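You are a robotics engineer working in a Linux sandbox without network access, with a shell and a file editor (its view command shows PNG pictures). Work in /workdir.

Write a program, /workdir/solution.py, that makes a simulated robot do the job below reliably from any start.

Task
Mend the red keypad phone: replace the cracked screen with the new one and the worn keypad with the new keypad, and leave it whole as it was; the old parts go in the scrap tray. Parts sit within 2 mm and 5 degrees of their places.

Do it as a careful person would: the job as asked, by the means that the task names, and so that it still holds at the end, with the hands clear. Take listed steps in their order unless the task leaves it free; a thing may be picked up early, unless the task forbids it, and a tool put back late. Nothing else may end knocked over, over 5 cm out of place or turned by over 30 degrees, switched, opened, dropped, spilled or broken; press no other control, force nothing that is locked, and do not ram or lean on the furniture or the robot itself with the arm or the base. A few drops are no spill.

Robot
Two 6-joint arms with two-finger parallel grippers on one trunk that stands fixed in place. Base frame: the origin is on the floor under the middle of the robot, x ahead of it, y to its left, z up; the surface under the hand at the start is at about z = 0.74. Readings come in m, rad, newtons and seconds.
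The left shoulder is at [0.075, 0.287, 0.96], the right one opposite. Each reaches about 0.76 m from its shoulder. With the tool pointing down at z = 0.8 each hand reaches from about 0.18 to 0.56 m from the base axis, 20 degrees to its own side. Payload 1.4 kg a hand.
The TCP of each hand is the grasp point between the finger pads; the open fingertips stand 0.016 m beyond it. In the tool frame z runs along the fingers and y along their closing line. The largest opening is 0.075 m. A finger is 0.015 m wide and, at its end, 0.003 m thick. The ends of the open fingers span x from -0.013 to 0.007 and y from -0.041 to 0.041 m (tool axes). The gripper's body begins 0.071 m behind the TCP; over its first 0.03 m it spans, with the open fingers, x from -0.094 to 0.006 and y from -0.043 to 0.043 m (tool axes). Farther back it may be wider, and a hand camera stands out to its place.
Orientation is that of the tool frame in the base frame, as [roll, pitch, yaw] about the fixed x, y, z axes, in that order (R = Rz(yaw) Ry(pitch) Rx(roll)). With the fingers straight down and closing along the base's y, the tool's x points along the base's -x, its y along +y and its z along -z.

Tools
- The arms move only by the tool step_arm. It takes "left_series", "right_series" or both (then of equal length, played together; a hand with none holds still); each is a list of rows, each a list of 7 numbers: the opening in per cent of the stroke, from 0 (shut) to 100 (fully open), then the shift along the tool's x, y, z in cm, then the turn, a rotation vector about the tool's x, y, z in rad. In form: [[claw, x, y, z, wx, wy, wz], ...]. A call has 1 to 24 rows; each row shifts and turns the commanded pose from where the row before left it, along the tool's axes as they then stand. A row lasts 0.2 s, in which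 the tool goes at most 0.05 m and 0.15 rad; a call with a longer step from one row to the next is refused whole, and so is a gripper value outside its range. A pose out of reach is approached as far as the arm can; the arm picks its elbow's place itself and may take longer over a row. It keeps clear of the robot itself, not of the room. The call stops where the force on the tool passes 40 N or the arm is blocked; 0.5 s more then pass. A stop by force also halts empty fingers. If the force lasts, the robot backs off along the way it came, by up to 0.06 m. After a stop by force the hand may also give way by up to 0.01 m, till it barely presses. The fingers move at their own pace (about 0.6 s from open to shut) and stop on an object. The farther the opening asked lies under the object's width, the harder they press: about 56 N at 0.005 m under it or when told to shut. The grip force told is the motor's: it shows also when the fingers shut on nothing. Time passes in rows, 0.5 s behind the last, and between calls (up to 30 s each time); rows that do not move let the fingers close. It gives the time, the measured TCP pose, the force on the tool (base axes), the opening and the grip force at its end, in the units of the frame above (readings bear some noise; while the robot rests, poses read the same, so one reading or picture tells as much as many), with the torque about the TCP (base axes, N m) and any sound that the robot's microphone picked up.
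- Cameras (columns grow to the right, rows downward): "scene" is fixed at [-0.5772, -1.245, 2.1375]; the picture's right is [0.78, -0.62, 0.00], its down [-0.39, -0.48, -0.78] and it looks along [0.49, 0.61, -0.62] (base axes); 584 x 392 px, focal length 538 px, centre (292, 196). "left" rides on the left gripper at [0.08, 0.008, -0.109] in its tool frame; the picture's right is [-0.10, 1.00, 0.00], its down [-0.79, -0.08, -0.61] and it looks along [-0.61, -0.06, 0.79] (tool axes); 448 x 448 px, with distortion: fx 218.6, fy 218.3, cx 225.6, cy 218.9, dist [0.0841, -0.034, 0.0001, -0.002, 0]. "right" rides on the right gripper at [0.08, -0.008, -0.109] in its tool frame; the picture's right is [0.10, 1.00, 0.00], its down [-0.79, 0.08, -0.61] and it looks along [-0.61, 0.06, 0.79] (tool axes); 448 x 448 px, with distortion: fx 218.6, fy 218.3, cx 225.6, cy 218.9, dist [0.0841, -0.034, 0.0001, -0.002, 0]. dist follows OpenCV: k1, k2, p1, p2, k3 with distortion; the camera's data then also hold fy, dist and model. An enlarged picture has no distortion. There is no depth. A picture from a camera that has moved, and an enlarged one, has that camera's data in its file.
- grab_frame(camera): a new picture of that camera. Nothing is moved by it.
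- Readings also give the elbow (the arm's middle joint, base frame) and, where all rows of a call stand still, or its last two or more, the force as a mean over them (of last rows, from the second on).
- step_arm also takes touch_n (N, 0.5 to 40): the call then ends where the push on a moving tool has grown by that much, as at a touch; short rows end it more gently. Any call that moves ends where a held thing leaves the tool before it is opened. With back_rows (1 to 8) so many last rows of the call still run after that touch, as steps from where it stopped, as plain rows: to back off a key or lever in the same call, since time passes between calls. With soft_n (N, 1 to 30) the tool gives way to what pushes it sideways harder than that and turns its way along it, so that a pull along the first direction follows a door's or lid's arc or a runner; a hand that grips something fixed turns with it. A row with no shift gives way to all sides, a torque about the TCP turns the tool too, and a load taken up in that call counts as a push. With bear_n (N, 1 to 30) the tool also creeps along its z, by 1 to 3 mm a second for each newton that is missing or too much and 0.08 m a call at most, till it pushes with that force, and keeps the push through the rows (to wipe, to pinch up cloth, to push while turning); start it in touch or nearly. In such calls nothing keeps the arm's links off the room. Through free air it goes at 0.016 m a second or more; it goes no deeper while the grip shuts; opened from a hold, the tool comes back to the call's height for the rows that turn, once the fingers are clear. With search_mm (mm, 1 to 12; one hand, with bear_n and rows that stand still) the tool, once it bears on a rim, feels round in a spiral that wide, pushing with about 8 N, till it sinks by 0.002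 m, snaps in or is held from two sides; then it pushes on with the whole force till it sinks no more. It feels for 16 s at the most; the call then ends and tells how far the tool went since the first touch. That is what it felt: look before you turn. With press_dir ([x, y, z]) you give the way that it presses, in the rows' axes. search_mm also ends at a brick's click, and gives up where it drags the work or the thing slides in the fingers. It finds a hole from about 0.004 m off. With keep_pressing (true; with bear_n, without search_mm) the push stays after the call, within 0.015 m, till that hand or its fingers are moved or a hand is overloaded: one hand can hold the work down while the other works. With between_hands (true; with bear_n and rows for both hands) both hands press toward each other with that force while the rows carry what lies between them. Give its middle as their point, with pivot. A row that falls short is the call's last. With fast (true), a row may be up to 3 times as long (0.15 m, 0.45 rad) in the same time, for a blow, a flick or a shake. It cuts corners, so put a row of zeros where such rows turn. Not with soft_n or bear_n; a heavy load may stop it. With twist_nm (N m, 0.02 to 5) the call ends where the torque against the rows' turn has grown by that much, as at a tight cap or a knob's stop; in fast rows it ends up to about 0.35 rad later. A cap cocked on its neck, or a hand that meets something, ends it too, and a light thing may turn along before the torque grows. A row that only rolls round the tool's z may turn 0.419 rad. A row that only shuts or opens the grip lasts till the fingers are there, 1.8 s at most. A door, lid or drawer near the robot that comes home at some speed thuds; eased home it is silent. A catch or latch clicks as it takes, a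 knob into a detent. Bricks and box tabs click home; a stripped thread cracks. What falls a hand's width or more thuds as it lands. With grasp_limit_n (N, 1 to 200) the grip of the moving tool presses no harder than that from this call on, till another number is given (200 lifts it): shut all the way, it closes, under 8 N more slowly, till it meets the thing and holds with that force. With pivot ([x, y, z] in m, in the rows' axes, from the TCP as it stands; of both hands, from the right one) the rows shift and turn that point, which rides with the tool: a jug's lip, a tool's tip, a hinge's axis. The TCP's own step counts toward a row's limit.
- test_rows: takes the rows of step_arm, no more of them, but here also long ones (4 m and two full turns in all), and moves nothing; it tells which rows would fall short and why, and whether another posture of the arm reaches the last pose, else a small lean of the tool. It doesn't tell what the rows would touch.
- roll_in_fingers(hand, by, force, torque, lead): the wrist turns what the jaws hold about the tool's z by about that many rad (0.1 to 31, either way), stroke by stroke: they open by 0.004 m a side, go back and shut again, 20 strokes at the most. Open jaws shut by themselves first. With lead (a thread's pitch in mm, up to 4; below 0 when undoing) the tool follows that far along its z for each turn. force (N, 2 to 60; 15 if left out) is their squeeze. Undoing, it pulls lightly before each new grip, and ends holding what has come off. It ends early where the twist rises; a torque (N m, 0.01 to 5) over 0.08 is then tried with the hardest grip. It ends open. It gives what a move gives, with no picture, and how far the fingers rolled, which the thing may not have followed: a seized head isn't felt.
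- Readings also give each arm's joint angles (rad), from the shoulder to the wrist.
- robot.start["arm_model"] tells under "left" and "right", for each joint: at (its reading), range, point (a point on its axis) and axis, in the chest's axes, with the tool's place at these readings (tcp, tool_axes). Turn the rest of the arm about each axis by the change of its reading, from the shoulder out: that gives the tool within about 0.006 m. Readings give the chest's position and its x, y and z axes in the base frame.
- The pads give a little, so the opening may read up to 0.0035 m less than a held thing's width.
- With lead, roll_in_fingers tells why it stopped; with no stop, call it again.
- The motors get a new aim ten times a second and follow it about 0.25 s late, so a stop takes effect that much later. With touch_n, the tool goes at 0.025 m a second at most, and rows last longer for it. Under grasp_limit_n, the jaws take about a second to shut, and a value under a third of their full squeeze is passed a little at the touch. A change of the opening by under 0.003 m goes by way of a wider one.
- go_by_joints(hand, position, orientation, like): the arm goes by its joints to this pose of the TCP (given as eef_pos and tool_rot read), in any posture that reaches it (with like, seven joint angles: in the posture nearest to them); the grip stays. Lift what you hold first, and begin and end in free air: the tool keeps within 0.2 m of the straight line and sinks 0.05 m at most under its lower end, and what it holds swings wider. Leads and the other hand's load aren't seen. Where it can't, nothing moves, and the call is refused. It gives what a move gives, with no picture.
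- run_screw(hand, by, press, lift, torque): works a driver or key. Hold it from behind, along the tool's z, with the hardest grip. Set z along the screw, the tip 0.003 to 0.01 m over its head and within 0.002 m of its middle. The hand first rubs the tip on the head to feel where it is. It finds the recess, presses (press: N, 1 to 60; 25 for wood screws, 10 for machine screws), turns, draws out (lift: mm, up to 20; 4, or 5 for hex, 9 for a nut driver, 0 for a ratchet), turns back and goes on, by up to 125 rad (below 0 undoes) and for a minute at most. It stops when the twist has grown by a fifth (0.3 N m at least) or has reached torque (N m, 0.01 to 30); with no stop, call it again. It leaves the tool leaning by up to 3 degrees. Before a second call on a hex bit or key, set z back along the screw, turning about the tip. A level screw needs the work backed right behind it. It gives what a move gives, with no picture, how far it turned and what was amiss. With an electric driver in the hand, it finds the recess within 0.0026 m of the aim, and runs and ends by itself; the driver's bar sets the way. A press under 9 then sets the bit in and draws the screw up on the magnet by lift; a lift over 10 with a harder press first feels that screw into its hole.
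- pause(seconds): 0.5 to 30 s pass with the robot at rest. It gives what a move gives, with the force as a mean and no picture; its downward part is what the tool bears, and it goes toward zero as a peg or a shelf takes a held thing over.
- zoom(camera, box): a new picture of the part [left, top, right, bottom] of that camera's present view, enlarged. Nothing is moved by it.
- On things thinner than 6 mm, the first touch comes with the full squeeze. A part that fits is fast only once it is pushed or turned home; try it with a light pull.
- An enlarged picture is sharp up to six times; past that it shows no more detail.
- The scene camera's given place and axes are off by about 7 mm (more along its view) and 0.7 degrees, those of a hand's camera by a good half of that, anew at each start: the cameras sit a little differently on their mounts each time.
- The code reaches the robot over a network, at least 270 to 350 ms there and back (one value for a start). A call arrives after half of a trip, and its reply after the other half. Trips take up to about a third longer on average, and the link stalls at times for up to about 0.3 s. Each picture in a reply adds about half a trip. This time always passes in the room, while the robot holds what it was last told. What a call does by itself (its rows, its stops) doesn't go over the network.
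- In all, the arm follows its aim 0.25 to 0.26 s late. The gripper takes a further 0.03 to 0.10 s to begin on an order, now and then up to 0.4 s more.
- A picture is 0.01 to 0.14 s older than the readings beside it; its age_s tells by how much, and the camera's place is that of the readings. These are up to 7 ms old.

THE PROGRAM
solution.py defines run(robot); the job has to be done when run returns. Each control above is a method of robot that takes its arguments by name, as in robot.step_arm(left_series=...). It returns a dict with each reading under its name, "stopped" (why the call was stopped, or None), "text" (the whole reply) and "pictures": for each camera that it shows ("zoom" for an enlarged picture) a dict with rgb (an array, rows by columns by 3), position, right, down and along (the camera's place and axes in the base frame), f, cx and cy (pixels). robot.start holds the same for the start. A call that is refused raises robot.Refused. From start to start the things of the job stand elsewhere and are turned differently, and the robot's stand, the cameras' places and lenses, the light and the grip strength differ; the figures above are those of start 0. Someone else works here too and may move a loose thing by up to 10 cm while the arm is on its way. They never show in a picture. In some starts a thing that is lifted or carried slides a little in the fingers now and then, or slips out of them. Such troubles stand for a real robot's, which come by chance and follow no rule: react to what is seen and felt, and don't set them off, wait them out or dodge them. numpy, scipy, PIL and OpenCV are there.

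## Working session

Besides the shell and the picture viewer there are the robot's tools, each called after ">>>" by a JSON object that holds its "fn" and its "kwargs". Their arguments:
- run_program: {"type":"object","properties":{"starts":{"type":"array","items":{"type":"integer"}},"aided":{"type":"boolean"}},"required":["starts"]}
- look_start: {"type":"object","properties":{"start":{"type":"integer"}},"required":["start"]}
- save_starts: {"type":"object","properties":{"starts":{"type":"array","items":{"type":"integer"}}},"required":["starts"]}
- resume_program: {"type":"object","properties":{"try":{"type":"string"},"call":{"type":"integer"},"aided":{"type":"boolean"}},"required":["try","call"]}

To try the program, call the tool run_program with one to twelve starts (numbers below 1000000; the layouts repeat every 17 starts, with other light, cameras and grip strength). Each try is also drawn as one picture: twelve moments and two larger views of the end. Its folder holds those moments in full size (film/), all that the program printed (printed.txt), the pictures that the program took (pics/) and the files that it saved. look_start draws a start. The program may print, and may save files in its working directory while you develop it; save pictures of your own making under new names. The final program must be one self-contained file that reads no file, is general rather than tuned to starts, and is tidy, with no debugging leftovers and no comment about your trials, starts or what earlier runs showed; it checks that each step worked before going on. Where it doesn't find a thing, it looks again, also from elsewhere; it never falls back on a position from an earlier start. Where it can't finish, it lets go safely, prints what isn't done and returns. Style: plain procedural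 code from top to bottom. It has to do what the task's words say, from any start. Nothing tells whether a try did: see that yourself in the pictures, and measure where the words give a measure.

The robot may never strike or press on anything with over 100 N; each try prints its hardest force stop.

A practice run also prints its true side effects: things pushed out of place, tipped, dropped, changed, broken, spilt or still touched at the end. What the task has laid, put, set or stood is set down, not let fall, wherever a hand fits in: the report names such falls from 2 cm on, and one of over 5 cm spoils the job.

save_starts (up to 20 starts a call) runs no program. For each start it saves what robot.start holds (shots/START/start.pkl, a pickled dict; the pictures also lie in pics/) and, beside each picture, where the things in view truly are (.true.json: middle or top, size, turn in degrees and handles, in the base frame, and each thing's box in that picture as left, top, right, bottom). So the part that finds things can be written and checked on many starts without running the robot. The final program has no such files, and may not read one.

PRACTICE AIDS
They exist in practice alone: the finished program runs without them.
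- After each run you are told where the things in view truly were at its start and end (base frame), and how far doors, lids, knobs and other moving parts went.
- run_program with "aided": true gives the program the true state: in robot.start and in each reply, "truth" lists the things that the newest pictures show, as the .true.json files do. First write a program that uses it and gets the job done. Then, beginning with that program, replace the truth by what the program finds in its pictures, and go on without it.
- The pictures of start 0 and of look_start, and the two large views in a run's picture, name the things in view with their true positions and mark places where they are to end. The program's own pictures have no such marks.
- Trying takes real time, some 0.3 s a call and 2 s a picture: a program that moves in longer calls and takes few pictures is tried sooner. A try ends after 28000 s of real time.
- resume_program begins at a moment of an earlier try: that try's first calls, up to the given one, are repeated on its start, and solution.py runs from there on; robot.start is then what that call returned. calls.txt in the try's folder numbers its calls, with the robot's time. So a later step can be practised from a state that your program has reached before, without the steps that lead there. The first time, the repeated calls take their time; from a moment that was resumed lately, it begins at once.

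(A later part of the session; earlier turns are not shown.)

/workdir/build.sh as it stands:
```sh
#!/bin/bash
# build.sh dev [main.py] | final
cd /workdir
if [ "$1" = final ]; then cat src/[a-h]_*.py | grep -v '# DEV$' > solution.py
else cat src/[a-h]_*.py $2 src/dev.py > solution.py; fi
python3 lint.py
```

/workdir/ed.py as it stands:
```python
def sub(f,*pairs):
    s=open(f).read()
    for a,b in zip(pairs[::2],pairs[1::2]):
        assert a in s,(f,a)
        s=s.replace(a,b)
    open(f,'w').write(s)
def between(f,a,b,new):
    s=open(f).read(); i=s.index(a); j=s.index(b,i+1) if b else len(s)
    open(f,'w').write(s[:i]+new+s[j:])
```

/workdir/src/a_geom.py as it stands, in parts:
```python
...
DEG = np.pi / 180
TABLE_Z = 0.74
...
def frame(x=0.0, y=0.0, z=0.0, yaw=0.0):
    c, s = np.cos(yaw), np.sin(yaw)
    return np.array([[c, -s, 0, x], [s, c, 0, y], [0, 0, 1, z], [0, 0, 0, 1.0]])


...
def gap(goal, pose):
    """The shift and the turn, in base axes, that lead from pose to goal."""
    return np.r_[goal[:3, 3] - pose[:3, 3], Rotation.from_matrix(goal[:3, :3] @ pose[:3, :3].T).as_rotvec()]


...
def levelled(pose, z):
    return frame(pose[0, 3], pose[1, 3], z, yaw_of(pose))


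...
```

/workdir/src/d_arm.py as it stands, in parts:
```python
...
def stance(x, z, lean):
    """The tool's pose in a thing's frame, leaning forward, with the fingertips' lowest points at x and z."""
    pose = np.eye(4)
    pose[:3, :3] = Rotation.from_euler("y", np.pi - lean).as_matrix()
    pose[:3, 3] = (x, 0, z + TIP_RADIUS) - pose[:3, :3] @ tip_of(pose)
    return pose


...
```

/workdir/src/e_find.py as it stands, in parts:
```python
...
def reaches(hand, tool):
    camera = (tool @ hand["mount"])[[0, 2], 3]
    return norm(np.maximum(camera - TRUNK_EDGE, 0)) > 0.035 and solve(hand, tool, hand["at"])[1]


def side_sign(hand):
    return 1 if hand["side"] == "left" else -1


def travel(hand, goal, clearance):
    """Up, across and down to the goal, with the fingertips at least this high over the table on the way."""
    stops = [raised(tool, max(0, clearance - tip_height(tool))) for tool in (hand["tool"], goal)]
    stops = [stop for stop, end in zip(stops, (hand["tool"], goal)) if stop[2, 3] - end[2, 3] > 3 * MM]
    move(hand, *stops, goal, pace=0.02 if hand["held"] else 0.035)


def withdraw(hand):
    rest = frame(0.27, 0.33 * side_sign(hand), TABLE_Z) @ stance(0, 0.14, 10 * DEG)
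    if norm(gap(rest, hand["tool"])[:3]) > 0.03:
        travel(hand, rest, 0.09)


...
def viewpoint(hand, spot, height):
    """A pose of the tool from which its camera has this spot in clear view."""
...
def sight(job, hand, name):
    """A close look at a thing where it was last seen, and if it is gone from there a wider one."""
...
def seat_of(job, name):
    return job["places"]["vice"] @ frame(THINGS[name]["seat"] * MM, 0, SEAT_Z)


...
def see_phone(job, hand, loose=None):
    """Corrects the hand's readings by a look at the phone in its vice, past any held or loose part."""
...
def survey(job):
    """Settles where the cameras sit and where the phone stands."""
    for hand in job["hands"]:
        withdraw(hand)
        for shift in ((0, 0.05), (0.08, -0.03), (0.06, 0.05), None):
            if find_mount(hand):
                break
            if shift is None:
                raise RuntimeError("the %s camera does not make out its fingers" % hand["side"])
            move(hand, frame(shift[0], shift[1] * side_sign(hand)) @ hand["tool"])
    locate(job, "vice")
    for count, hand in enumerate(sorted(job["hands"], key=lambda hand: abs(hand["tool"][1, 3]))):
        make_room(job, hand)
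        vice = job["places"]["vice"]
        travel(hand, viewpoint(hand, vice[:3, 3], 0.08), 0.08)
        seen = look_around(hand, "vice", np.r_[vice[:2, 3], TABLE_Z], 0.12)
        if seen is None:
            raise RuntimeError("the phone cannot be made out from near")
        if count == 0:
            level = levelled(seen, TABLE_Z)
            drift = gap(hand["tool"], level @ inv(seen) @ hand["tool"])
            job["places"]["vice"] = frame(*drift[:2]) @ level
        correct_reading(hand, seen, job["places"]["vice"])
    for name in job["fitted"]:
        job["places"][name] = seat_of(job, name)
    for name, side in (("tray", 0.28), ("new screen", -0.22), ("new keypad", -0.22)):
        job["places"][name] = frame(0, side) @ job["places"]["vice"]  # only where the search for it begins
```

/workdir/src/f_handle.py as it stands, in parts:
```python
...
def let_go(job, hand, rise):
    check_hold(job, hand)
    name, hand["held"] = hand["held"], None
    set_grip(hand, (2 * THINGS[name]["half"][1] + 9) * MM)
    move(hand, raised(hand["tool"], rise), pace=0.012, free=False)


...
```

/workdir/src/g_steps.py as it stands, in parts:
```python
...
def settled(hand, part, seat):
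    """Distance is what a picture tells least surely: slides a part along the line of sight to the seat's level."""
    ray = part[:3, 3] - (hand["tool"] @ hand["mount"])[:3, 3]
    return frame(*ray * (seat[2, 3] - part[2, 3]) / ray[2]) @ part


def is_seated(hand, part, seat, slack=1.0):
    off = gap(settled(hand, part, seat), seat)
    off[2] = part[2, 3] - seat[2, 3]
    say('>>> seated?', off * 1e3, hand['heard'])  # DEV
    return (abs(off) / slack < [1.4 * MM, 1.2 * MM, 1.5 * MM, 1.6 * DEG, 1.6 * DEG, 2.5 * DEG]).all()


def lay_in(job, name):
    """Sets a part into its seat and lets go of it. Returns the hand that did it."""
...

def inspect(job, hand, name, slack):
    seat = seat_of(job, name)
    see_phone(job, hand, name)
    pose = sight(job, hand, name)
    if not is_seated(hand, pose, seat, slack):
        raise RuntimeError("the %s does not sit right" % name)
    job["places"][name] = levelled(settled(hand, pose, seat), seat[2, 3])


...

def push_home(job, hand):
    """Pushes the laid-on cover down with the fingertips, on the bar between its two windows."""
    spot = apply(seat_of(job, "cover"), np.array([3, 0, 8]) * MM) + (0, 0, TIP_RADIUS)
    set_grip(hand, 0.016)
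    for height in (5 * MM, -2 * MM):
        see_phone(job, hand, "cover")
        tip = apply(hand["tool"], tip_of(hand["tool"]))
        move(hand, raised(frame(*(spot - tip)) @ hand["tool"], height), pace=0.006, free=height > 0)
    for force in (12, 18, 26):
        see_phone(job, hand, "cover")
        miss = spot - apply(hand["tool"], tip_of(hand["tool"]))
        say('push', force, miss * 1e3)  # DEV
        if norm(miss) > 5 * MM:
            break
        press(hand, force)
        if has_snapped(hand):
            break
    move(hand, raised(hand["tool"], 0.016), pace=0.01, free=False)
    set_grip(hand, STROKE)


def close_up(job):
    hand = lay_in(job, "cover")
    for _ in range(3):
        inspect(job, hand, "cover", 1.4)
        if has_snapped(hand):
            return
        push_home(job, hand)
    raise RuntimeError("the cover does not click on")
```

```bash
cd /workdir && cat src/c_vision.py; ls runs | tail -12; cat ed.py lint.py
```

```text
# ---------------------------------------------------------------- fitting outlines to pictures

def camera_pose(shot):
    pose = frame(*shot["position"])
    pose[:3, :3] = Rotation.from_matrix(np.c_[shot["right"], shot["down"], shot["along"]]).as_matrix()
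    return pose


def new_picture(shot, eye):
    return {"rgb": shot["rgb"].astype(np.float32), "eye": eye, "f": shot["f"], "solids": [],
            "centre": np.array([shot["cx"], shot["cy"]]) - 0.5, "free": np.ones(shot["rgb"].shape[:2], np.float32)}


def project(picture, points):
    local = apply(inv(picture["eye"]), points)
    return local[..., :2] / np.maximum(local[..., 2:], 1e-3) * picture["f"] + picture["centre"]


def sample(image, pixels):
    flat = pixels.astype(np.float32).reshape(len(pixels), -1, 2)
    return cv2.remap(image, flat[..., 0], flat[..., 1], cv2.INTER_LINEAR).reshape(pixels.shape[:-1] + image.shape[2:])


def in_sight(picture, model, pose):
    """Which pieces of an outline face the camera with nothing solid in between."""
    eye = picture["eye"][:3, 3]
    clear = ((apply(inv(pose), eye) - model["at"]) * model["outward"]).sum(1) * model["seen"] <= 0
    for owner, box in [(pose, box) for box in model["solids"]] + picture["solids"]:
        start = apply(inv(owner) @ pose, model["at"])
        cuts = (np.array(box)[:, None] * MM - start) / (apply(inv(owner), eye) - start + 1e-12)
        clear &= np.maximum(cuts.min(0).max(1), 0) > cuts.max(0).min(1)
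    return clear


def scan_edges(picture, model, pose, reach):
    """Looks across each piece, 'reach' pixels to either side, for the expected step in colour."""
    pixels = project(picture, apply(pose, model["at"]))
    along = project(picture, apply(pose, model["at"] + model["half"])) - pixels
    normal = along[:, ::-1] * (1, -1) / np.maximum(norm(along, axis=1, keepdims=True), 1e-9)
    outward = project(picture, apply(pose, model["at"] + model["outward"])) - pixels
    normal *= np.sign((outward * normal).sum(1, keepdims=True))
    offsets = np.arange(-reach - 5, reach + 6)
    grid = (pixels[:, None, None] + offsets[:, None, None] * normal[:, None, None]
            + np.linspace(-0.85, 0.85, 7)[:, None] * along[:, None, None])
    colour = sample(picture["rgb"], grid).mean(2)
    free = sample(picture["free"], grid).min(2) > 0.99
    free = free[:, 8:-2] & free[:, 5:-5] & free[:, 2:-8] & in_sight(picture, model, pose)[:, None]

    size = norm(model["steps"], axis=2, keepdims=True)
    ways = model["steps"] / size
    tone = (np.log(colour + 20) @ model["mix"]).swapaxes(1, 2)
    step = tone[..., 7:-3] - tone[..., 3:-7]
    height = ways @ step
    likeness = height / (norm(step, axis=1, keepdims=True) + 1e-6)
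    score = np.sqrt(np.clip(height / size / 0.7 - 0.1, 0, 1)) * np.clip((likeness - 0.5) / 0.35, 0, 1)

    slope = ways @ model["mix"] @ gaussian_filter1d(colour, 0.9, axis=1, order=1).swapaxes(1, 2)
    before, here, after = slope[..., 4:-6], slope[..., 5:-5], slope[..., 6:-4]
    peak = (here >= before) & (here > after)
    where = offsets[5:-5] + peak * 0.5 * (before - after) / np.minimum(before - 2 * here + after, -1e-9)
    score = score * peak * [[1], [0.6], [0.6]]
    where = np.take_along_axis(where, score.argmax(1)[:, None], 1)[:, 0]
    return pixels, normal, score.max(1) * free, where, free[:, reach]


def sensitivity(picture, model, pose, normal):
    """Where the pieces lie in the picture, and how far they move across for a change of pose."""
    points = apply(pose, model["at"])
    pixels = project(picture, points)
    by_shift = np.stack([((project(picture, points + d) - pixels) * normal).sum(1) / 1e-5 for d in np.eye(3) * 1e-5], 1)
    return pixels, np.c_[by_shift, np.cross(points - pose[:3, 3], by_shift)]


def likely_poses(picture, model, guess, shift, turn, pitch):
    """Slides and turns an outline about the guess; gives the few poses where most pieces meet an edge."""
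    scale = picture["f"] / norm(guess[:3, 3] - picture["eye"][:3, 3])
    span = abs(model["at"][:, :2]).max()
    reach = int(scale * (1.5 * shift + turn * span)) + 4
    _, normal, score, _, _ = scan_edges(picture, model, guess, reach)
    _, rates = sensitivity(picture, model, guess, normal)
    shifts = np.linspace(-shift, shift, 2 * int(shift / pitch) + 3)
    turns = np.linspace(-turn, turn, 2 * int(turn * span / pitch / 1.5) + 3)
    steps = np.stack(np.meshgrid(shifts, shifts, 0, 0, 0, turns), -1).reshape(-1, 6)
    score = cv2.dilate(score.astype(np.float32), np.ones((1, 1 + 2 * round(pitch * scale)), np.uint8))
    score = gaussian_filter1d(score, max(1, pitch * scale), axis=1)
    columns = np.clip(np.rint(steps @ rates.T).astype(int) + reach, 0, 2 * reach)
    votes = score[np.arange(len(rates)), columns].sum(1)
    poses = []
    while len(poses) < 3 and votes.max() > 0:
        best = steps[votes.argmax()]
        votes[norm((steps - best) * [1, 1, 0, 0, 0, span / 2], axis=1) < 4 * pitch] = 0
        poses.append(moved(guess, best))
    return poses


def refine(picture, model, pose, guess, prior, blurs):
    """Draws an outline onto the edges near it. Returns its pose and the share of it that the picture
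    bears out, taking the worse of its lengthwise and its crosswise edges."""
    for blur in blurs:
        scanned, normal, score, where, visible = scan_edges(picture, model, pose, int(3 * blur) + 2)
        for _ in range(3):
            pixels, rates = sensitivity(picture, model, pose, normal)
            misses = where - ((pixels - scanned) * normal).sum(1, keepdims=True)
            merits = score * np.exp(-0.5 * (misses / (1.5 * blur)) ** 2)
            miss, merit = misses[np.arange(len(misses)), merits.argmax(1)], merits.max(1)
            weight = merit / (1 + (miss / blur) ** 2) / blur ** 2
            pose = moved(pose, np.linalg.solve(rates.T * weight @ rates + np.diag(prior),
                                               rates.T @ (weight * miss) - prior * gap(pose, guess)))
    found = np.clip(merit / 0.3, 0, 1) / (1 + (miss / blur / 1.5) ** 4)
    crosswise = abs(model["outward"][:, 1]) < abs(model["outward"][:, 0])
    shares = [found[group].sum() / max(visible[group].sum(), min(12, group.sum() / 2))
              for group in (crosswise, ~crosswise)]
    DEV_refine(pose, found, visible)  # DEV
    return pose, 0.75 * min(shares) + 0.25 * max(shares)


def fit(picture, model, guess, shift, rise, tilt, turn):
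    """Fits an outline whose pose may be off the guess by about these amounts (mm and degrees)."""
    scale = picture["f"] / norm(guess[:3, 3] - picture["eye"][:3, 3])
    prior = 1 / np.array([shift * MM, shift * MM, rise * MM, tilt * DEG, tilt * DEG, turn * DEG]) ** 2
    pitch = max(shift * MM / 14, 0.7 / scale, 1.2 * model["slack"])
    blurs = np.geomspace(2.2 * max(1, pitch * scale), max(1, model["slack"] * scale), 4)
    starts = [guess] + likely_poses(picture, model, guess, shift * MM, turn * DEG, pitch)
    pose, share = max((refine(picture, model, start, guess, prior, blurs) for start in starts), key=lambda r: r[1])
    DEV_fit(picture, model, pose, share, guess, (shift, rise, tilt, turn))  # DEV
    return pose, share


def painted(face, ground, yaw, cell):
    """A thing's rough top view at this yaw, with its mask."""
    radius = int(np.hypot(face[0][0], face[0][2]) / cell) + 1
    rows, columns = np.mgrid[-radius:radius + 1, -radius:radius + 1] * cell
    x, y = rows * np.cos(yaw) + columns * np.sin(yaw), columns * np.cos(yaw) - rows * np.sin(yaw)
    covered = [(x >= x0) & (x <= x1) & (y >= y0) & (y <= y1) for x0, x1, y0, y1, _ in face]
    colours = [ground if patch[4] == GROUND else patch[4] for patch in face]
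    image = np.full(x.shape + (3,), colours[0], np.float32)
    for inside, colour in zip(covered, colours):
        image[inside] = colour
    return tones(image), covered[0].astype(np.float32)


def tones(image):
    tone = np.log(cv2.GaussianBlur(image, (0, 0), 1) + 20)
    return tone - 0.65 * tone.mean(2, keepdims=True)


def lookalikes(picture, name, ground, around, radius):
    """Poses near a place where a view from above resembles the thing, the most alike first."""
    thing = THINGS[name]
    cell = thing["half"][0] / 15
    count = int(radius / MM / cell) + 30
    grid = np.moveaxis(np.mgrid[-count:count + 1, -count:count + 1, 0:1][..., 0], 0, -1) * cell * MM + around
    pixels = project(picture, grid + (0, 0, thing["half"][2] * MM))
    shown = sample(picture["free"], pixels)[..., None]
    view = tones(sample(picture["rgb"], pixels) * shown + np.float32(GROUND) * (1 - shown))
    matches = []
    for yaw in np.arange(-180, 180, 12) * DEG:
        face, mask = painted(thing["face"], ground, yaw, cell)
        mask /= mask.sum()
        face -= (face * mask[..., None]).sum((0, 1))
        contrast = (face ** 2 * mask[..., None]).sum()
        spread = cv2.filter2D((view ** 2).sum(2), -1, mask) - (cv2.filter2D(view, -1, mask) ** 2).sum(2)
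        common = sum(cv2.filter2D(view[..., k], -1, face[..., k] * mask) for k in range(3))
        match = common / np.sqrt(contrast * (spread + 0.2 * contrast))
        peaks = np.argwhere((match > 0.55) & (match == cv2.dilate(match, np.ones((15, 15), np.uint8))))
        matches += [(match[row, column], frame(*grid[row, column], yaw)) for row, column in peaks]
    poses = []
    for _, pose in sorted(matches, key=lambda match: -match[0]):
        if all(norm(gap(pose, other) / ([8 * cell * MM] * 3 + [0.6] * 3)) > 1 for other in poses):
            poses.append(pose)
            DEV_match(_)  # DEV
            if len(poses) == 6:
                break
    return poses


def is_genuine(picture, name, pose):
    """Tells the two screens apart: only the cracked one has a mottled glass."""
    if "screen" not in name:
        return True
    spots = np.moveaxis(np.mgrid[-6:14, -9:10, 5:6][..., 0], 0, -1) * MM
    glass = np.log(sample(picture["rgb"], project(picture, apply(pose, spots))).mean(2) + 20)
    mottle = (cv2.GaussianBlur(glass, (0, 0), 0.7) - cv2.GaussianBlur(glass, (0, 0), 3)).std()
    DEV_match(mottle)  # DEV
    return (mottle > 0.04) == (name == "cracked screen")


def search(picture, name, around, radius):
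    """The thing's pose if the picture shows it within this radius of a place, else None."""
    model, size = THINGS[name]["outline"], THINGS[name]["half"][0]
    for ground in GROUNDS if "seat" in THINGS[name] else GROUNDS[:1]:
        for rough in lookalikes(picture, name, ground, around, radius):
            pose, share = fit(picture, model, rough, 6 + size / 8, 15, 5, 8)
            pose, share = fit(picture, model, pose, 6, 10, 4, 3)
            if share > 0.6 and abs(pose[2, 3] - around[2]) < 0.035 and is_genuine(picture, name, pose):
                return pose
    return None


011_start12
011_start13
012_start11
012_start13
013_start11
013_start15
014_start15
014_start8
015_start14
015_start8
016_start14
016_start8
def sub(f,*pairs):
    s=open(f).read()
    for a,b in zip(pairs[::2],pairs[1::2]):
        assert a in s,(f,a)
        s=s.replace(a,b)
    open(f,'w').write(s)
def between(f,a,b,new):
    s=open(f).read(); i=s.index(a); j=s.index(b,i+1) if b else len(s)
    open(f,'w').write(s[:i]+new+s[j:])
import ast, builtins, symtable, re, sys
src=open('/workdir/solution.py').read(); top=symtable.symtable(src,'s','exec')
defined={s.get_name() for s in top.get_symbols() if s.is_assigned() or s.is_imported() or s.is_namespace()}; used=set()
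def walk(t):
    for s in t.get_symbols():
        if s.is_referenced() and (s.is_global() or t is top): used.add(s.get_name())
    for c in t.get_children(): walk(c)
walk(top)
und=used-defined-set(dir(builtins))
if und: print('UNDEFINED',und)
un=defined-used-{'run','true_pose','scene_zoom','os'}
if un: print('unused',un)
for i,l in enumerate(src.split('# ======== DEV')[0].split('\n')):
    if len(l)>120 and not l.endswith('# DEV'): print('long',i+1,l[:40])
tree=ast.parse(src); sig={n.name:n.args for n in tree.body if isinstance(n,ast.FunctionDef)}
for n in ast.walk(tree):
    if isinstance(n,ast.Call) and isinstance(n.func,ast.Name) and n.func.id in sig and not any(isinstance(a,ast.Starred) for a in n.args):
        a=sig[n.func.id]; k=len(n.args)
        if (k>len(a.args) and not a.vararg) or k+len(n.keywords)<len(a.args)-len(a.defaults): print('ARGS',n.func.id,n.lineno)
```

```bash
cd /workdir && ./pr 016_start14 | tail -60 | cut -c1-200
```

```text
[295 562s] phone 0.81 [-0.7 -0.2  7.2 -6.9 -2.   0.7]
[295 562s]    miss [-0.9  0.5  5.6 -4.4  2.8  0.7]
[297 565s] held cover 0.95 [-0.  -0.   0.  -0.7  0.2 -0.1]
[297 565s] phone 0.81 [-0.8  1.3  2.8 -3.1  3.   7.3]
[297 565s]    miss [-0.8  0.5  5.6 -4.6  2.4  0.5]
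[299 567s] held cover 0.88 [ 0.   0.   0.   2.6 -1.1  0.1]
[299 567s] phone 0.81 [  0.6  -1.2   7.5 -11.  -11.2  -1.5]
[299 567s]    miss [-0.9  0.5  5.6 -6.6  4.8  0.6]
[301 570s] held cover 0.85 [ 0.  -0.   0.  -0.6 -0.6  0.1]
[301 570s] phone 0.81 [  1.2  -1.6   8.5 -17.  -10.4   7.7]
[301 570s]    miss [-0.8  0.4  5.6 -5.6  5.6  0.6]
[303 574s] held cover 0.9 [-0.   0.   0.   0.1 -0.4  0.6]
[303 574s] phone 0.81 [  0.4  -0.2   5.4 -10.   -6.5   6. ]
[303 574s]    miss [-0.8  0.4  5.6 -6.4  6.   0.5]
[305 576s] held cover 0.92 [-0.  -0.  -0.  -0.8  2.  -0.8]
[305 576s] phone 0.81 [-0.2 -0.6  5.  -9.  -5.8  4.3]
[305 576s]    miss [-0.7  0.3  5.5 -5.9  3.3  1. ]
[307 579s] held cover 0.97 [ 0.   0.  -0.   0.9 -0.4  0.5]
[307 579s] phone 0.81 [ -0.1  -0.5   3.5  -6.1  -3.5 -10.4]
[307 579s]    miss [-0.7  0.3  5.5 -6.1  4.2  0.9]
[309 582s] held cover 0.99 [-0.  -0.  -0.   1.4  0.2 -0.2]
[309 582s] phone 0.81 [ -0.3  -0.7   3.6  -6.1  -3.2 -10.9]
[309 582s]    miss [-0.7  0.4  5.5 -7.2  4.3  1.3]
[311 584s] held cover 1.0 [ 0.  -0.  -0.1 -3.5  0.6 -0.4]
[311 584s] phone 0.81 [  0.5  -0.9   9.4 -17.2 -12.5 -10.6]
[311 584s]    miss [-0.8  0.4  5.7 -4.4  5.6  1.7]
[313 588s] held cover 1.0 [ 0.  -0.   0.  -1.   0.1 -0.2]
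[313 588s] phone 0.81 [-0.4 -0.7  4.1 -7.8 -6.8 -9.3]
[313 588s]    miss [-0.7  0.3  5.7 -3.9  3.8  2. ]
[315 590s] held cover 1.0 [ 0.   0.   0.  -0.7 -0.4  0.2]
[315 590s] phone 0.81 [  0.9  -0.1   6.  -10.4  -8.5  -2.8]
[315 590s]    miss [-0.7  0.3  5.7 -2.   4.1  2.2]
[317 594s] held cover 1.0 [ 0.  -0.  -0.  -1.5 -0.2 -1. ]
[317 594s] phone 0.81 [ -0.4  -1.1   7.3 -12.9 -12.  -11. ]
[317 594s]    miss [-0.6  0.3  5.7 -0.1  2.7  3.7]
[319 596s] held cover 0.98 [-0.   0.   0.   1.3  0.6  0.1]
[319 596s] phone 0.81 [ 0.2 -0.3  4.5 -8.7 -5.6  0.2]
[319 596s]    miss [-0.6  0.3  5.6 -1.9  3.7  3.7]
[321 599s] held cover 0.95 [-0.  -0.   0.  -1.1 -0.1 -0.6]
[321 599s] phone 0.81 [ 0.1 -0.5  4.6 -9.6 -8.3  0.2]
[321 599s]    miss [-0.5  0.3  5.6 -1.9  2.3  4.4]
[322 602s] PRINT Trying again: the cover does not line up with its seat
[325 607s] held cover 0.93 [ 0.  -0.  -0.  -2.4 -0.1 -0. ]
[325 607s] phone 0.49 [  9.8  -3.6  12.2 -64.3   6.  -26.9]
[325 607s] PRINT Trying again: the phone cannot be made out
[328 614s] held cover 1.0 [-0.   0.1  0.   0.6  0.8  0.1]
[329 618s] set down cover [-1.3  1.1 -2.3  4.8  2.7 -0.7]
[331 620s] REPLY step_arm ['heard: thud'] None
[333 623s] sight cover 0.05 [  3.7  -2.7   1.5  -1.   -2.6 -24.6]
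[334 623s] look_around cover left [348.6  66.3 738. ] 0.166 None
[334 623s] PRINT Trying again: the cover is not where it was
[335 628s] PRINT Trying again: the left hand does not reach [0.3 0.3 0.9]
[336 630s] PRINT Trying again: the left hand does not reach [0.3 0.3 0.9]
[337 632s] PRINT Trying again: the left hand does not reach [0.3 0.3 0.9]
[338 634s] PRINT Trying again: the left hand does not reach [0.3 0.3 0.9]
[339 636s] PRINT Trying again: the left hand does not reach [0.3 0.3 0.9]
[340 638s] PRINT Trying again: the left hand does not reach [0.3 0.3 0.9]
[341 640s] PRINT Trying again: the left hand does not reach [0.3 0.3 0.9]
[341 640s] PRINT Not done: click the cover on
[341 640s] real 891 cpu 60
```

```bash
cd /workdir && cat > e1.py <<'EOF'
from ed import *
sub('src/e_find.py',
'''    rest = frame(0.27, 0.33 * side_sign(hand), TABLE_Z) @ stance(0, 0.14, 10 * DEG)
    if norm(gap(rest, hand["tool"])[:3]) > 0.03:
        travel(hand, rest, 0.09)
''','''    rests = [frame(0.27, 0.33 * side_sign(hand), TABLE_Z) @ stance(0, 0.14, lean * DEG) for lean in (15, 25, 35)]
    rest = max(rests, key=lambda tool: reaches(hand, tool))
    if norm(gap(rest, hand["tool"])[:3]) > 0.03:
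        travel(hand, rest, 0.09)
''',
'''        travel(hand, viewpoint(hand, vice[:3, 3], 0.08), 0.08)
''','''        tool = viewpoint(hand, vice[:3, 3], 0.08)
        if tool is None:
            raise RuntimeError("the phone is beyond the %s hand's reach" % hand["side"])
        travel(hand, tool, 0.08)
''')
between('src/g_steps.py','def inspect(','def push_home(','''def inspect(job, hand, name):
    """Checks that a part that was let go of lies in its seat."""
    seat = seat_of(job, name)
    see_phone(job, hand, name)
    pose = sight(job, hand, name)
    if not is_seated(hand, pose, seat, 1.4 if name == "cover" else 1):
        raise RuntimeError("the %s does not sit right" % name)
    job["places"][name] = levelled(settled(hand, pose, seat), seat[2, 3])


def fit_in(job, name):
    inspect(job, lay_in(job, name), name)
    job["fitted"].add(name)


def has_snapped(hand):
    return hand["heard"].rfind("snap") > hand["heard"].rfind("pop")


''')
between('src/g_steps.py','def close_up(',None,'''def close_up(job):
    """Lays the cover on and pushes till it clicks. Once it has clicked, it is not taken up again."""
    clicked = [hand for hand in job["hands"] if "snap" in hand["heard"]]
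    hand = clicked[0] if clicked else lay_in(job, "cover")
    if hand["held"]:
        let_go(job, hand, 0.016)
    for _ in range(3):
        if not has_snapped(hand):
            inspect(job, hand, "cover")
            push_home(job, hand)
    if not has_snapped(hand):
        raise RuntimeError("the cover does not click on")
    inspect(job, hand, "cover")


''')
sub('src/g_steps.py','''    inspect(job, lay_in(job, name), name)
    job["fitted"].add(name)
''','''    hand = lay_in(job, name)
    inspect(job, hand, name)
    job["fitted"].add(name)
    for hand in job["hands"]:
        hand["heard"] = ""
''')
EOF
python3 e1.py && ./build.sh dev
```

```text
(no output)
```

>>> {"fn": "run_program", "kwargs": {"starts": [0,1,5,9,14,16], "aided": true}}

```text
start 0: the program ran to its end; ended at 383 s after 196 calls; force stops 0; side effects: none; picture: runs/017_start0/film.png
truly, at the start (base frame, m): new screen middle [0.494, -0.19, 0.755], turned -90.0 degrees; new keypad middle [0.406, -0.189, 0.757], turned -90.0 degrees; keypad phone body middle [0.405, 0.01, 0.766], turned -90.0 degrees; red front cover middle [0.405, 0.01, 0.773], turned -90.0 degrees; cracked screen middle [0.431, 0.01, 0.772], turned -90.0 degrees; worn keypad middle [0.38, 0.01, 0.773], turned -90.0 degrees; mend scrap top [0.393, 0.292, 0.744], turned -67.0 degrees; spares board middle [0.446, -0.189, 0.746], turned -90.0 degrees; phone vice middle [0.405, 0.01, 0.753], turned -90.0 degrees; scrap tray middle [0.393, 0.292, 0.752], turned -67.0 degrees
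truly, at the end (base frame, m): new screen middle [0.431, 0.01, 0.772], turned -90.0 degrees; new keypad middle [0.38, 0.01, 0.773], turned -90.0 degrees; keypad phone body middle [0.405, 0.01, 0.766], turned -90.0 degrees; red front cover middle [0.405, 0.01, 0.773], turned -90.0 degrees; cracked screen middle [0.352, 0.278, 0.746], turned -67.0 degrees; worn keypad middle [0.407, 0.301, 0.748], turned -67.0 degrees; mend scrap top [0.393, 0.292, 0.744], turned -67.0 degrees; scrap tray middle [0.393, 0.292, 0.752], turned -67.0 degrees; spares board middle [0.446, -0.189, 0.746], turned -90.0 degrees; phone vice middle [0.405, 0.01, 0.753], turned -90.0 degrees; green cloth middle [0.665, 0.338, 0.757], its own corners [[0.67, 0.446, 0.741], [0.706, 0.324, 0.748], [0.657, 0.285, 0.783], [0.586, 0.421, 0.741]], 35% lying open; orange cloth middle [0.669, -0.321, 0.757], its own corners [[0.651, -0.348, 0.741], [0.682, -0.411, 0.741], [0.689, -0.382, 0.767], [0.662, -0.335, 0.8]], 16% lying open
Trying again: the new keypad does not go into its seat
The phone is mended.

start 1: the program ran to its end; ended at 345 s after 191 calls; force stops 0; side effects: none; picture: runs/017_start1/film.png
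truly, at the start (base frame, m): new screen middle [0.537, -0.276, 0.755], turned -102.0 degrees; new keypad middle [0.451, -0.258, 0.757], turned -102.0 degrees; keypad phone body middle [0.455, -0.04, 0.766], turned -90.0 degrees; red front cover middle [0.455, -0.04, 0.773], turned -90.0 degrees; cracked screen middle [0.48, -0.04, 0.772], turned -90.0 degrees; worn keypad middle [0.429, -0.04, 0.773], turned -90.0 degrees; mend scrap top [0.448, 0.254, 0.744], turned -81.0 degrees; phone vice middle [0.455, -0.04, 0.753], turned -90.0 degrees; spares board middle [0.49, -0.266, 0.746], turned -102.0 degrees; scrap tray middle [0.448, 0.254, 0.752], turned -81.0 degrees
truly, at the end (base frame, m): new screen middle [0.481, -0.04, 0.772], turned -90.0 degrees; new keypad middle [0.429, -0.04, 0.773], turned -90.0 degrees; keypad phone body middle [0.455, -0.04, 0.766], turned -90.0 degrees; red front cover middle [0.455, -0.04, 0.773], turned -90.0 degrees; cracked screen middle [0.408, 0.245, 0.746], turned -81.0 degrees; worn keypad middle [0.467, 0.256, 0.748], turned -80.0 degrees; mend scrap top [0.449, 0.25, 0.744], turned -80.0 degrees; scrap tray middle [0.449, 0.25, 0.752], turned -80.0 degrees; spares board middle [0.49, -0.266, 0.746], turned -102.0 degrees; phone vice middle [0.455, -0.04, 0.753], turned -90.0 degrees
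The phone is mended.

start 5: the program ran to its end; ended at 327 s after 174 calls; force stops 0; side effects: none; picture: runs/017_start5/film.png
truly, at the start (base frame, m): new screen middle [0.344, -0.306, 0.755], turned -124.0 degrees; new keypad middle [0.271, -0.257, 0.757], turned -124.0 degrees; keypad phone body middle [0.355, -0.04, 0.766], turned -90.0 degrees; red front cover middle [0.355, -0.04, 0.773], turned -90.0 degrees; cracked screen middle [0.38, -0.04, 0.772], turned -90.0 degrees; worn keypad middle [0.329, -0.04, 0.773], turned -90.0 degrees; mend scrap top [0.36, 0.25, 0.744], turned -110.0 degrees; spares board middle [0.304, -0.279, 0.746], turned -124.0 degrees; phone vice middle [0.355, -0.04, 0.753], turned -90.0 degrees; scrap tray middle [0.36, 0.25, 0.752], turned -110.0 degrees; leaflet middle [0.626, -0.052, 0.873], turned -100.0 degrees; orange cloth middle [0.619, -0.371, 0.757], its own corners [[0.601, -0.398, 0.741], [0.632, -0.461, 0.741], [0.639, -0.432, 0.767], [0.612, -0.385, 0.8]], 16% lying open
truly, at the end (base frame, m): new screen middle [0.381, -0.04, 0.772], turned -90.0 degrees; new keypad middle [0.329, -0.04, 0.773], turned -90.0 degrees; keypad phone body middle [0.355, -0.04, 0.766], turned -90.0 degrees; red front cover middle [0.355, -0.04, 0.773], turned -90.0 degrees; cracked screen middle [0.319, 0.266, 0.746], turned -110.0 degrees; worn keypad middle [0.376, 0.25, 0.748], turned -110.0 degrees; mend scrap top [0.36, 0.25, 0.744], turned -110.0 degrees; spares board middle [0.304, -0.279, 0.746], turned -124.0 degrees; scrap tray middle [0.36, 0.25, 0.752], turned -110.0 degrees; phone vice middle [0.355, -0.04, 0.753], turned -90.0 degrees; green cloth middle [0.615, 0.288, 0.757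], its own corners [[0.62, 0.396, 0.741], [0.656, 0.274, 0.748], [0.607, 0.235, 0.783], [0.536, 0.371, 0.741]], 35% lying open; orange cloth middle [0.619, -0.371, 0.757], its own corners [[0.601, -0.398, 0.741], [0.632, -0.461, 0.741], [0.639, -0.432, 0.767], [0.612, -0.385, 0.8]], 16% lying open
The phone is mended.

start 9: the program ran to its end; ended at 343 s after 188 calls; force stops 0; side effects: none; picture: runs/017_start9/film.png
truly, at the start (base frame, m): new screen middle [0.491, -0.116, 0.755], turned -123.0 degrees; new keypad middle [0.417, -0.069, 0.757], turned -123.0 degrees; keypad phone body middle [0.405, 0.11, 0.766], turned -90.0 degrees; red front cover middle [0.405, 0.11, 0.773], turned -90.0 degrees; cracked screen middle [0.431, 0.11, 0.772], turned -90.0 degrees; worn keypad middle [0.38, 0.11, 0.773], turned -90.0 degrees; mend scrap top [0.398, 0.364, 0.744], turned -93.0 degrees; phone vice middle [0.405, 0.11, 0.753], turned -90.0 degrees; scrap tray middle [0.398, 0.364, 0.752], turned -93.0 degrees; spares board middle [0.45, -0.09, 0.746], turned -123.0 degrees
truly, at the end (base frame, m): new screen middle [0.43, 0.11, 0.772], turned -90.0 degrees; new keypad middle [0.379, 0.11, 0.773], turned -90.0 degrees; keypad phone body middle [0.405, 0.11, 0.766], turned -90.0 degrees; red front cover middle [0.405, 0.11, 0.773], turned -90.0 degrees; cracked screen middle [0.356, 0.367, 0.746], turned -93.0 degrees; worn keypad middle [0.418, 0.368, 0.748], turned -93.0 degrees; mend scrap top [0.398, 0.364, 0.744], turned -93.0 degrees; scrap tray middle [0.398, 0.364, 0.752], turned -93.0 degrees; phone vice middle [0.405, 0.11, 0.753], turned -90.0 degrees; spares board middle [0.45, -0.09, 0.746], turned -123.0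 degrees; orange cloth middle [0.669, -0.221, 0.757], its own corners [[0.652, -0.248, 0.741], [0.682, -0.311, 0.741], [0.689, -0.282, 0.767], [0.662, -0.235, 0.8]], 16% lying open; green cloth middle [0.665, 0.438, 0.757], its own corners [[0.67, 0.546, 0.741], [0.706, 0.424, 0.748], [0.657, 0.385, 0.783], [0.586, 0.521, 0.741]], 35% lying open
The phone is mended.

start 14: the program ran to its end; ended at 358 s after 191 calls; force stops 0; side effects: none; picture: runs/017_start14/film.png
truly, at the start (base frame, m): new screen middle [0.346, -0.266, 0.755], turned -60.0 degrees; new keypad middle [0.27, -0.311, 0.757], turned -60.0 degrees; keypad phone body middle [0.355, -0.04, 0.766], turned -90.0 degrees; red front cover middle [0.355, -0.04, 0.773], turned -90.0 degrees; cracked screen middle [0.38, -0.04, 0.772], turned -90.0 degrees; worn keypad middle [0.329, -0.04, 0.773], turned -90.0 degrees; mend scrap top [0.358, 0.23, 0.744], turned -85.0 degrees; spares board middle [0.305, -0.29, 0.746], turned -60.0 degrees; phone vice middle [0.355, -0.04, 0.753], turned -90.0 degrees; scrap tray middle [0.358, 0.23, 0.752], turned -85.0 degrees; leaflet middle [0.602, -0.06, 0.873], turned -92.0 degrees; orange cloth middle [0.619, -0.371, 0.757], its own corners [[0.601, -0.398, 0.741], [0.632, -0.461, 0.741], [0.639, -0.432, 0.767], [0.612, -0.385, 0.8]], 16% lying open
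truly, at the end (base frame, m): new screen middle [0.381, -0.04, 0.772], turned -90.0 degrees; new keypad middle [0.33, -0.04, 0.773], turned -90.0 degrees; keypad phone body middle [0.355, -0.04, 0.766], turned -90.0 degrees; red front cover middle [0.355, -0.04, 0.773], turned -90.0 degrees; cracked screen middle [0.316, 0.224, 0.746], turned -84.0 degrees; worn keypad middle [0.375, 0.226, 0.748], turned -85.0 degrees; mend scrap top [0.358, 0.226, 0.744], turned -84.0 degrees; spares board middle [0.305, -0.29, 0.746], turned -59.0 degrees; scrap tray middle [0.358, 0.226, 0.752], turned -84.0 degrees; phone vice middle [0.355, -0.04, 0.753], turned -90.0 degrees; green cloth middle [0.615, 0.288, 0.757], its own corners [[0.62, 0.396, 0.741], [0.656, 0.274, 0.748], [0.607, 0.235, 0.783], [0.536, 0.371, 0.741]], 35% lying open; orange cloth middle [0.619, -0.371, 0.757], its own corners [[0.601, -0.398, 0.741], [0.632, -0.461, 0.741], [0.639, -0.432, 0.767], [0.612, -0.385, 0.8]], 16% lying open; leaflet middle [0.602, -0.06, 0.873], turned -92.0 degrees
Trying again: the cover has moved
The phone is mended.

start 16: the program ran to its end; ended at 522 s after 303 calls; force stops 1, the hardest at 40 N; side effects: none; picture: runs/017_start16/film.png
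truly, at the start (base frame, m): new screen middle [0.521, -0.201, 0.755], turned -61.0 degrees; new keypad middle [0.445, -0.244, 0.757], turned -61.0 degrees; keypad phone body middle [0.455, 0.01, 0.766], turned -90.0 degrees; red front cover middle [0.455, 0.01, 0.773], turned -90.0 degrees; cracked screen middle [0.481, 0.01, 0.772], turned -90.0 degrees; worn keypad middle [0.43, 0.01, 0.773], turned -90.0 degrees; mend scrap top [0.45, 0.314, 0.744], turned -94.0 degrees; spares board middle [0.48, -0.224, 0.746], turned -61.0 degrees; phone vice middle [0.455, 0.01, 0.753], turned -90.0 degrees; scrap tray middle [0.45, 0.314, 0.752], turned -94.0 degrees; orange cloth middle [0.719, -0.321, 0.757], its own corners [[0.701, -0.348, 0.741], [0.732, -0.411, 0.741], [0.739, -0.382, 0.767], [0.712, -0.335, 0.8]], 16% lying open
truly, at the end (base frame, m): new screen middle [0.481, 0.01, 0.772], turned -90.0 degrees; new keypad middle [0.429, 0.01, 0.773], turned -90.0 degrees; keypad phone body middle [0.455, 0.01, 0.766], turned -90.0 degrees; red front cover middle [0.455, 0.01, 0.773], turned -90.0 degrees; cracked screen middle [0.408, 0.317, 0.746], turned -93.0 degrees; worn keypad middle [0.469, 0.309, 0.748], turned -94.0 degrees; mend scrap top [0.45, 0.309, 0.744], turned -94.0 degrees; scrap tray middle [0.45, 0.309, 0.752], turned -94.0 degrees; spares board middle [0.48, -0.224, 0.746], turned -61.0 degrees; phone vice middle [0.455, 0.01, 0.753], turned -90.0 degrees
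Trying again: the phone cannot be made out
Trying again: something is in the way under the new screen
Trying again: the fingers do not get round the new screen
Trying again: the new keypad is not where it was
The phone is mended.
```

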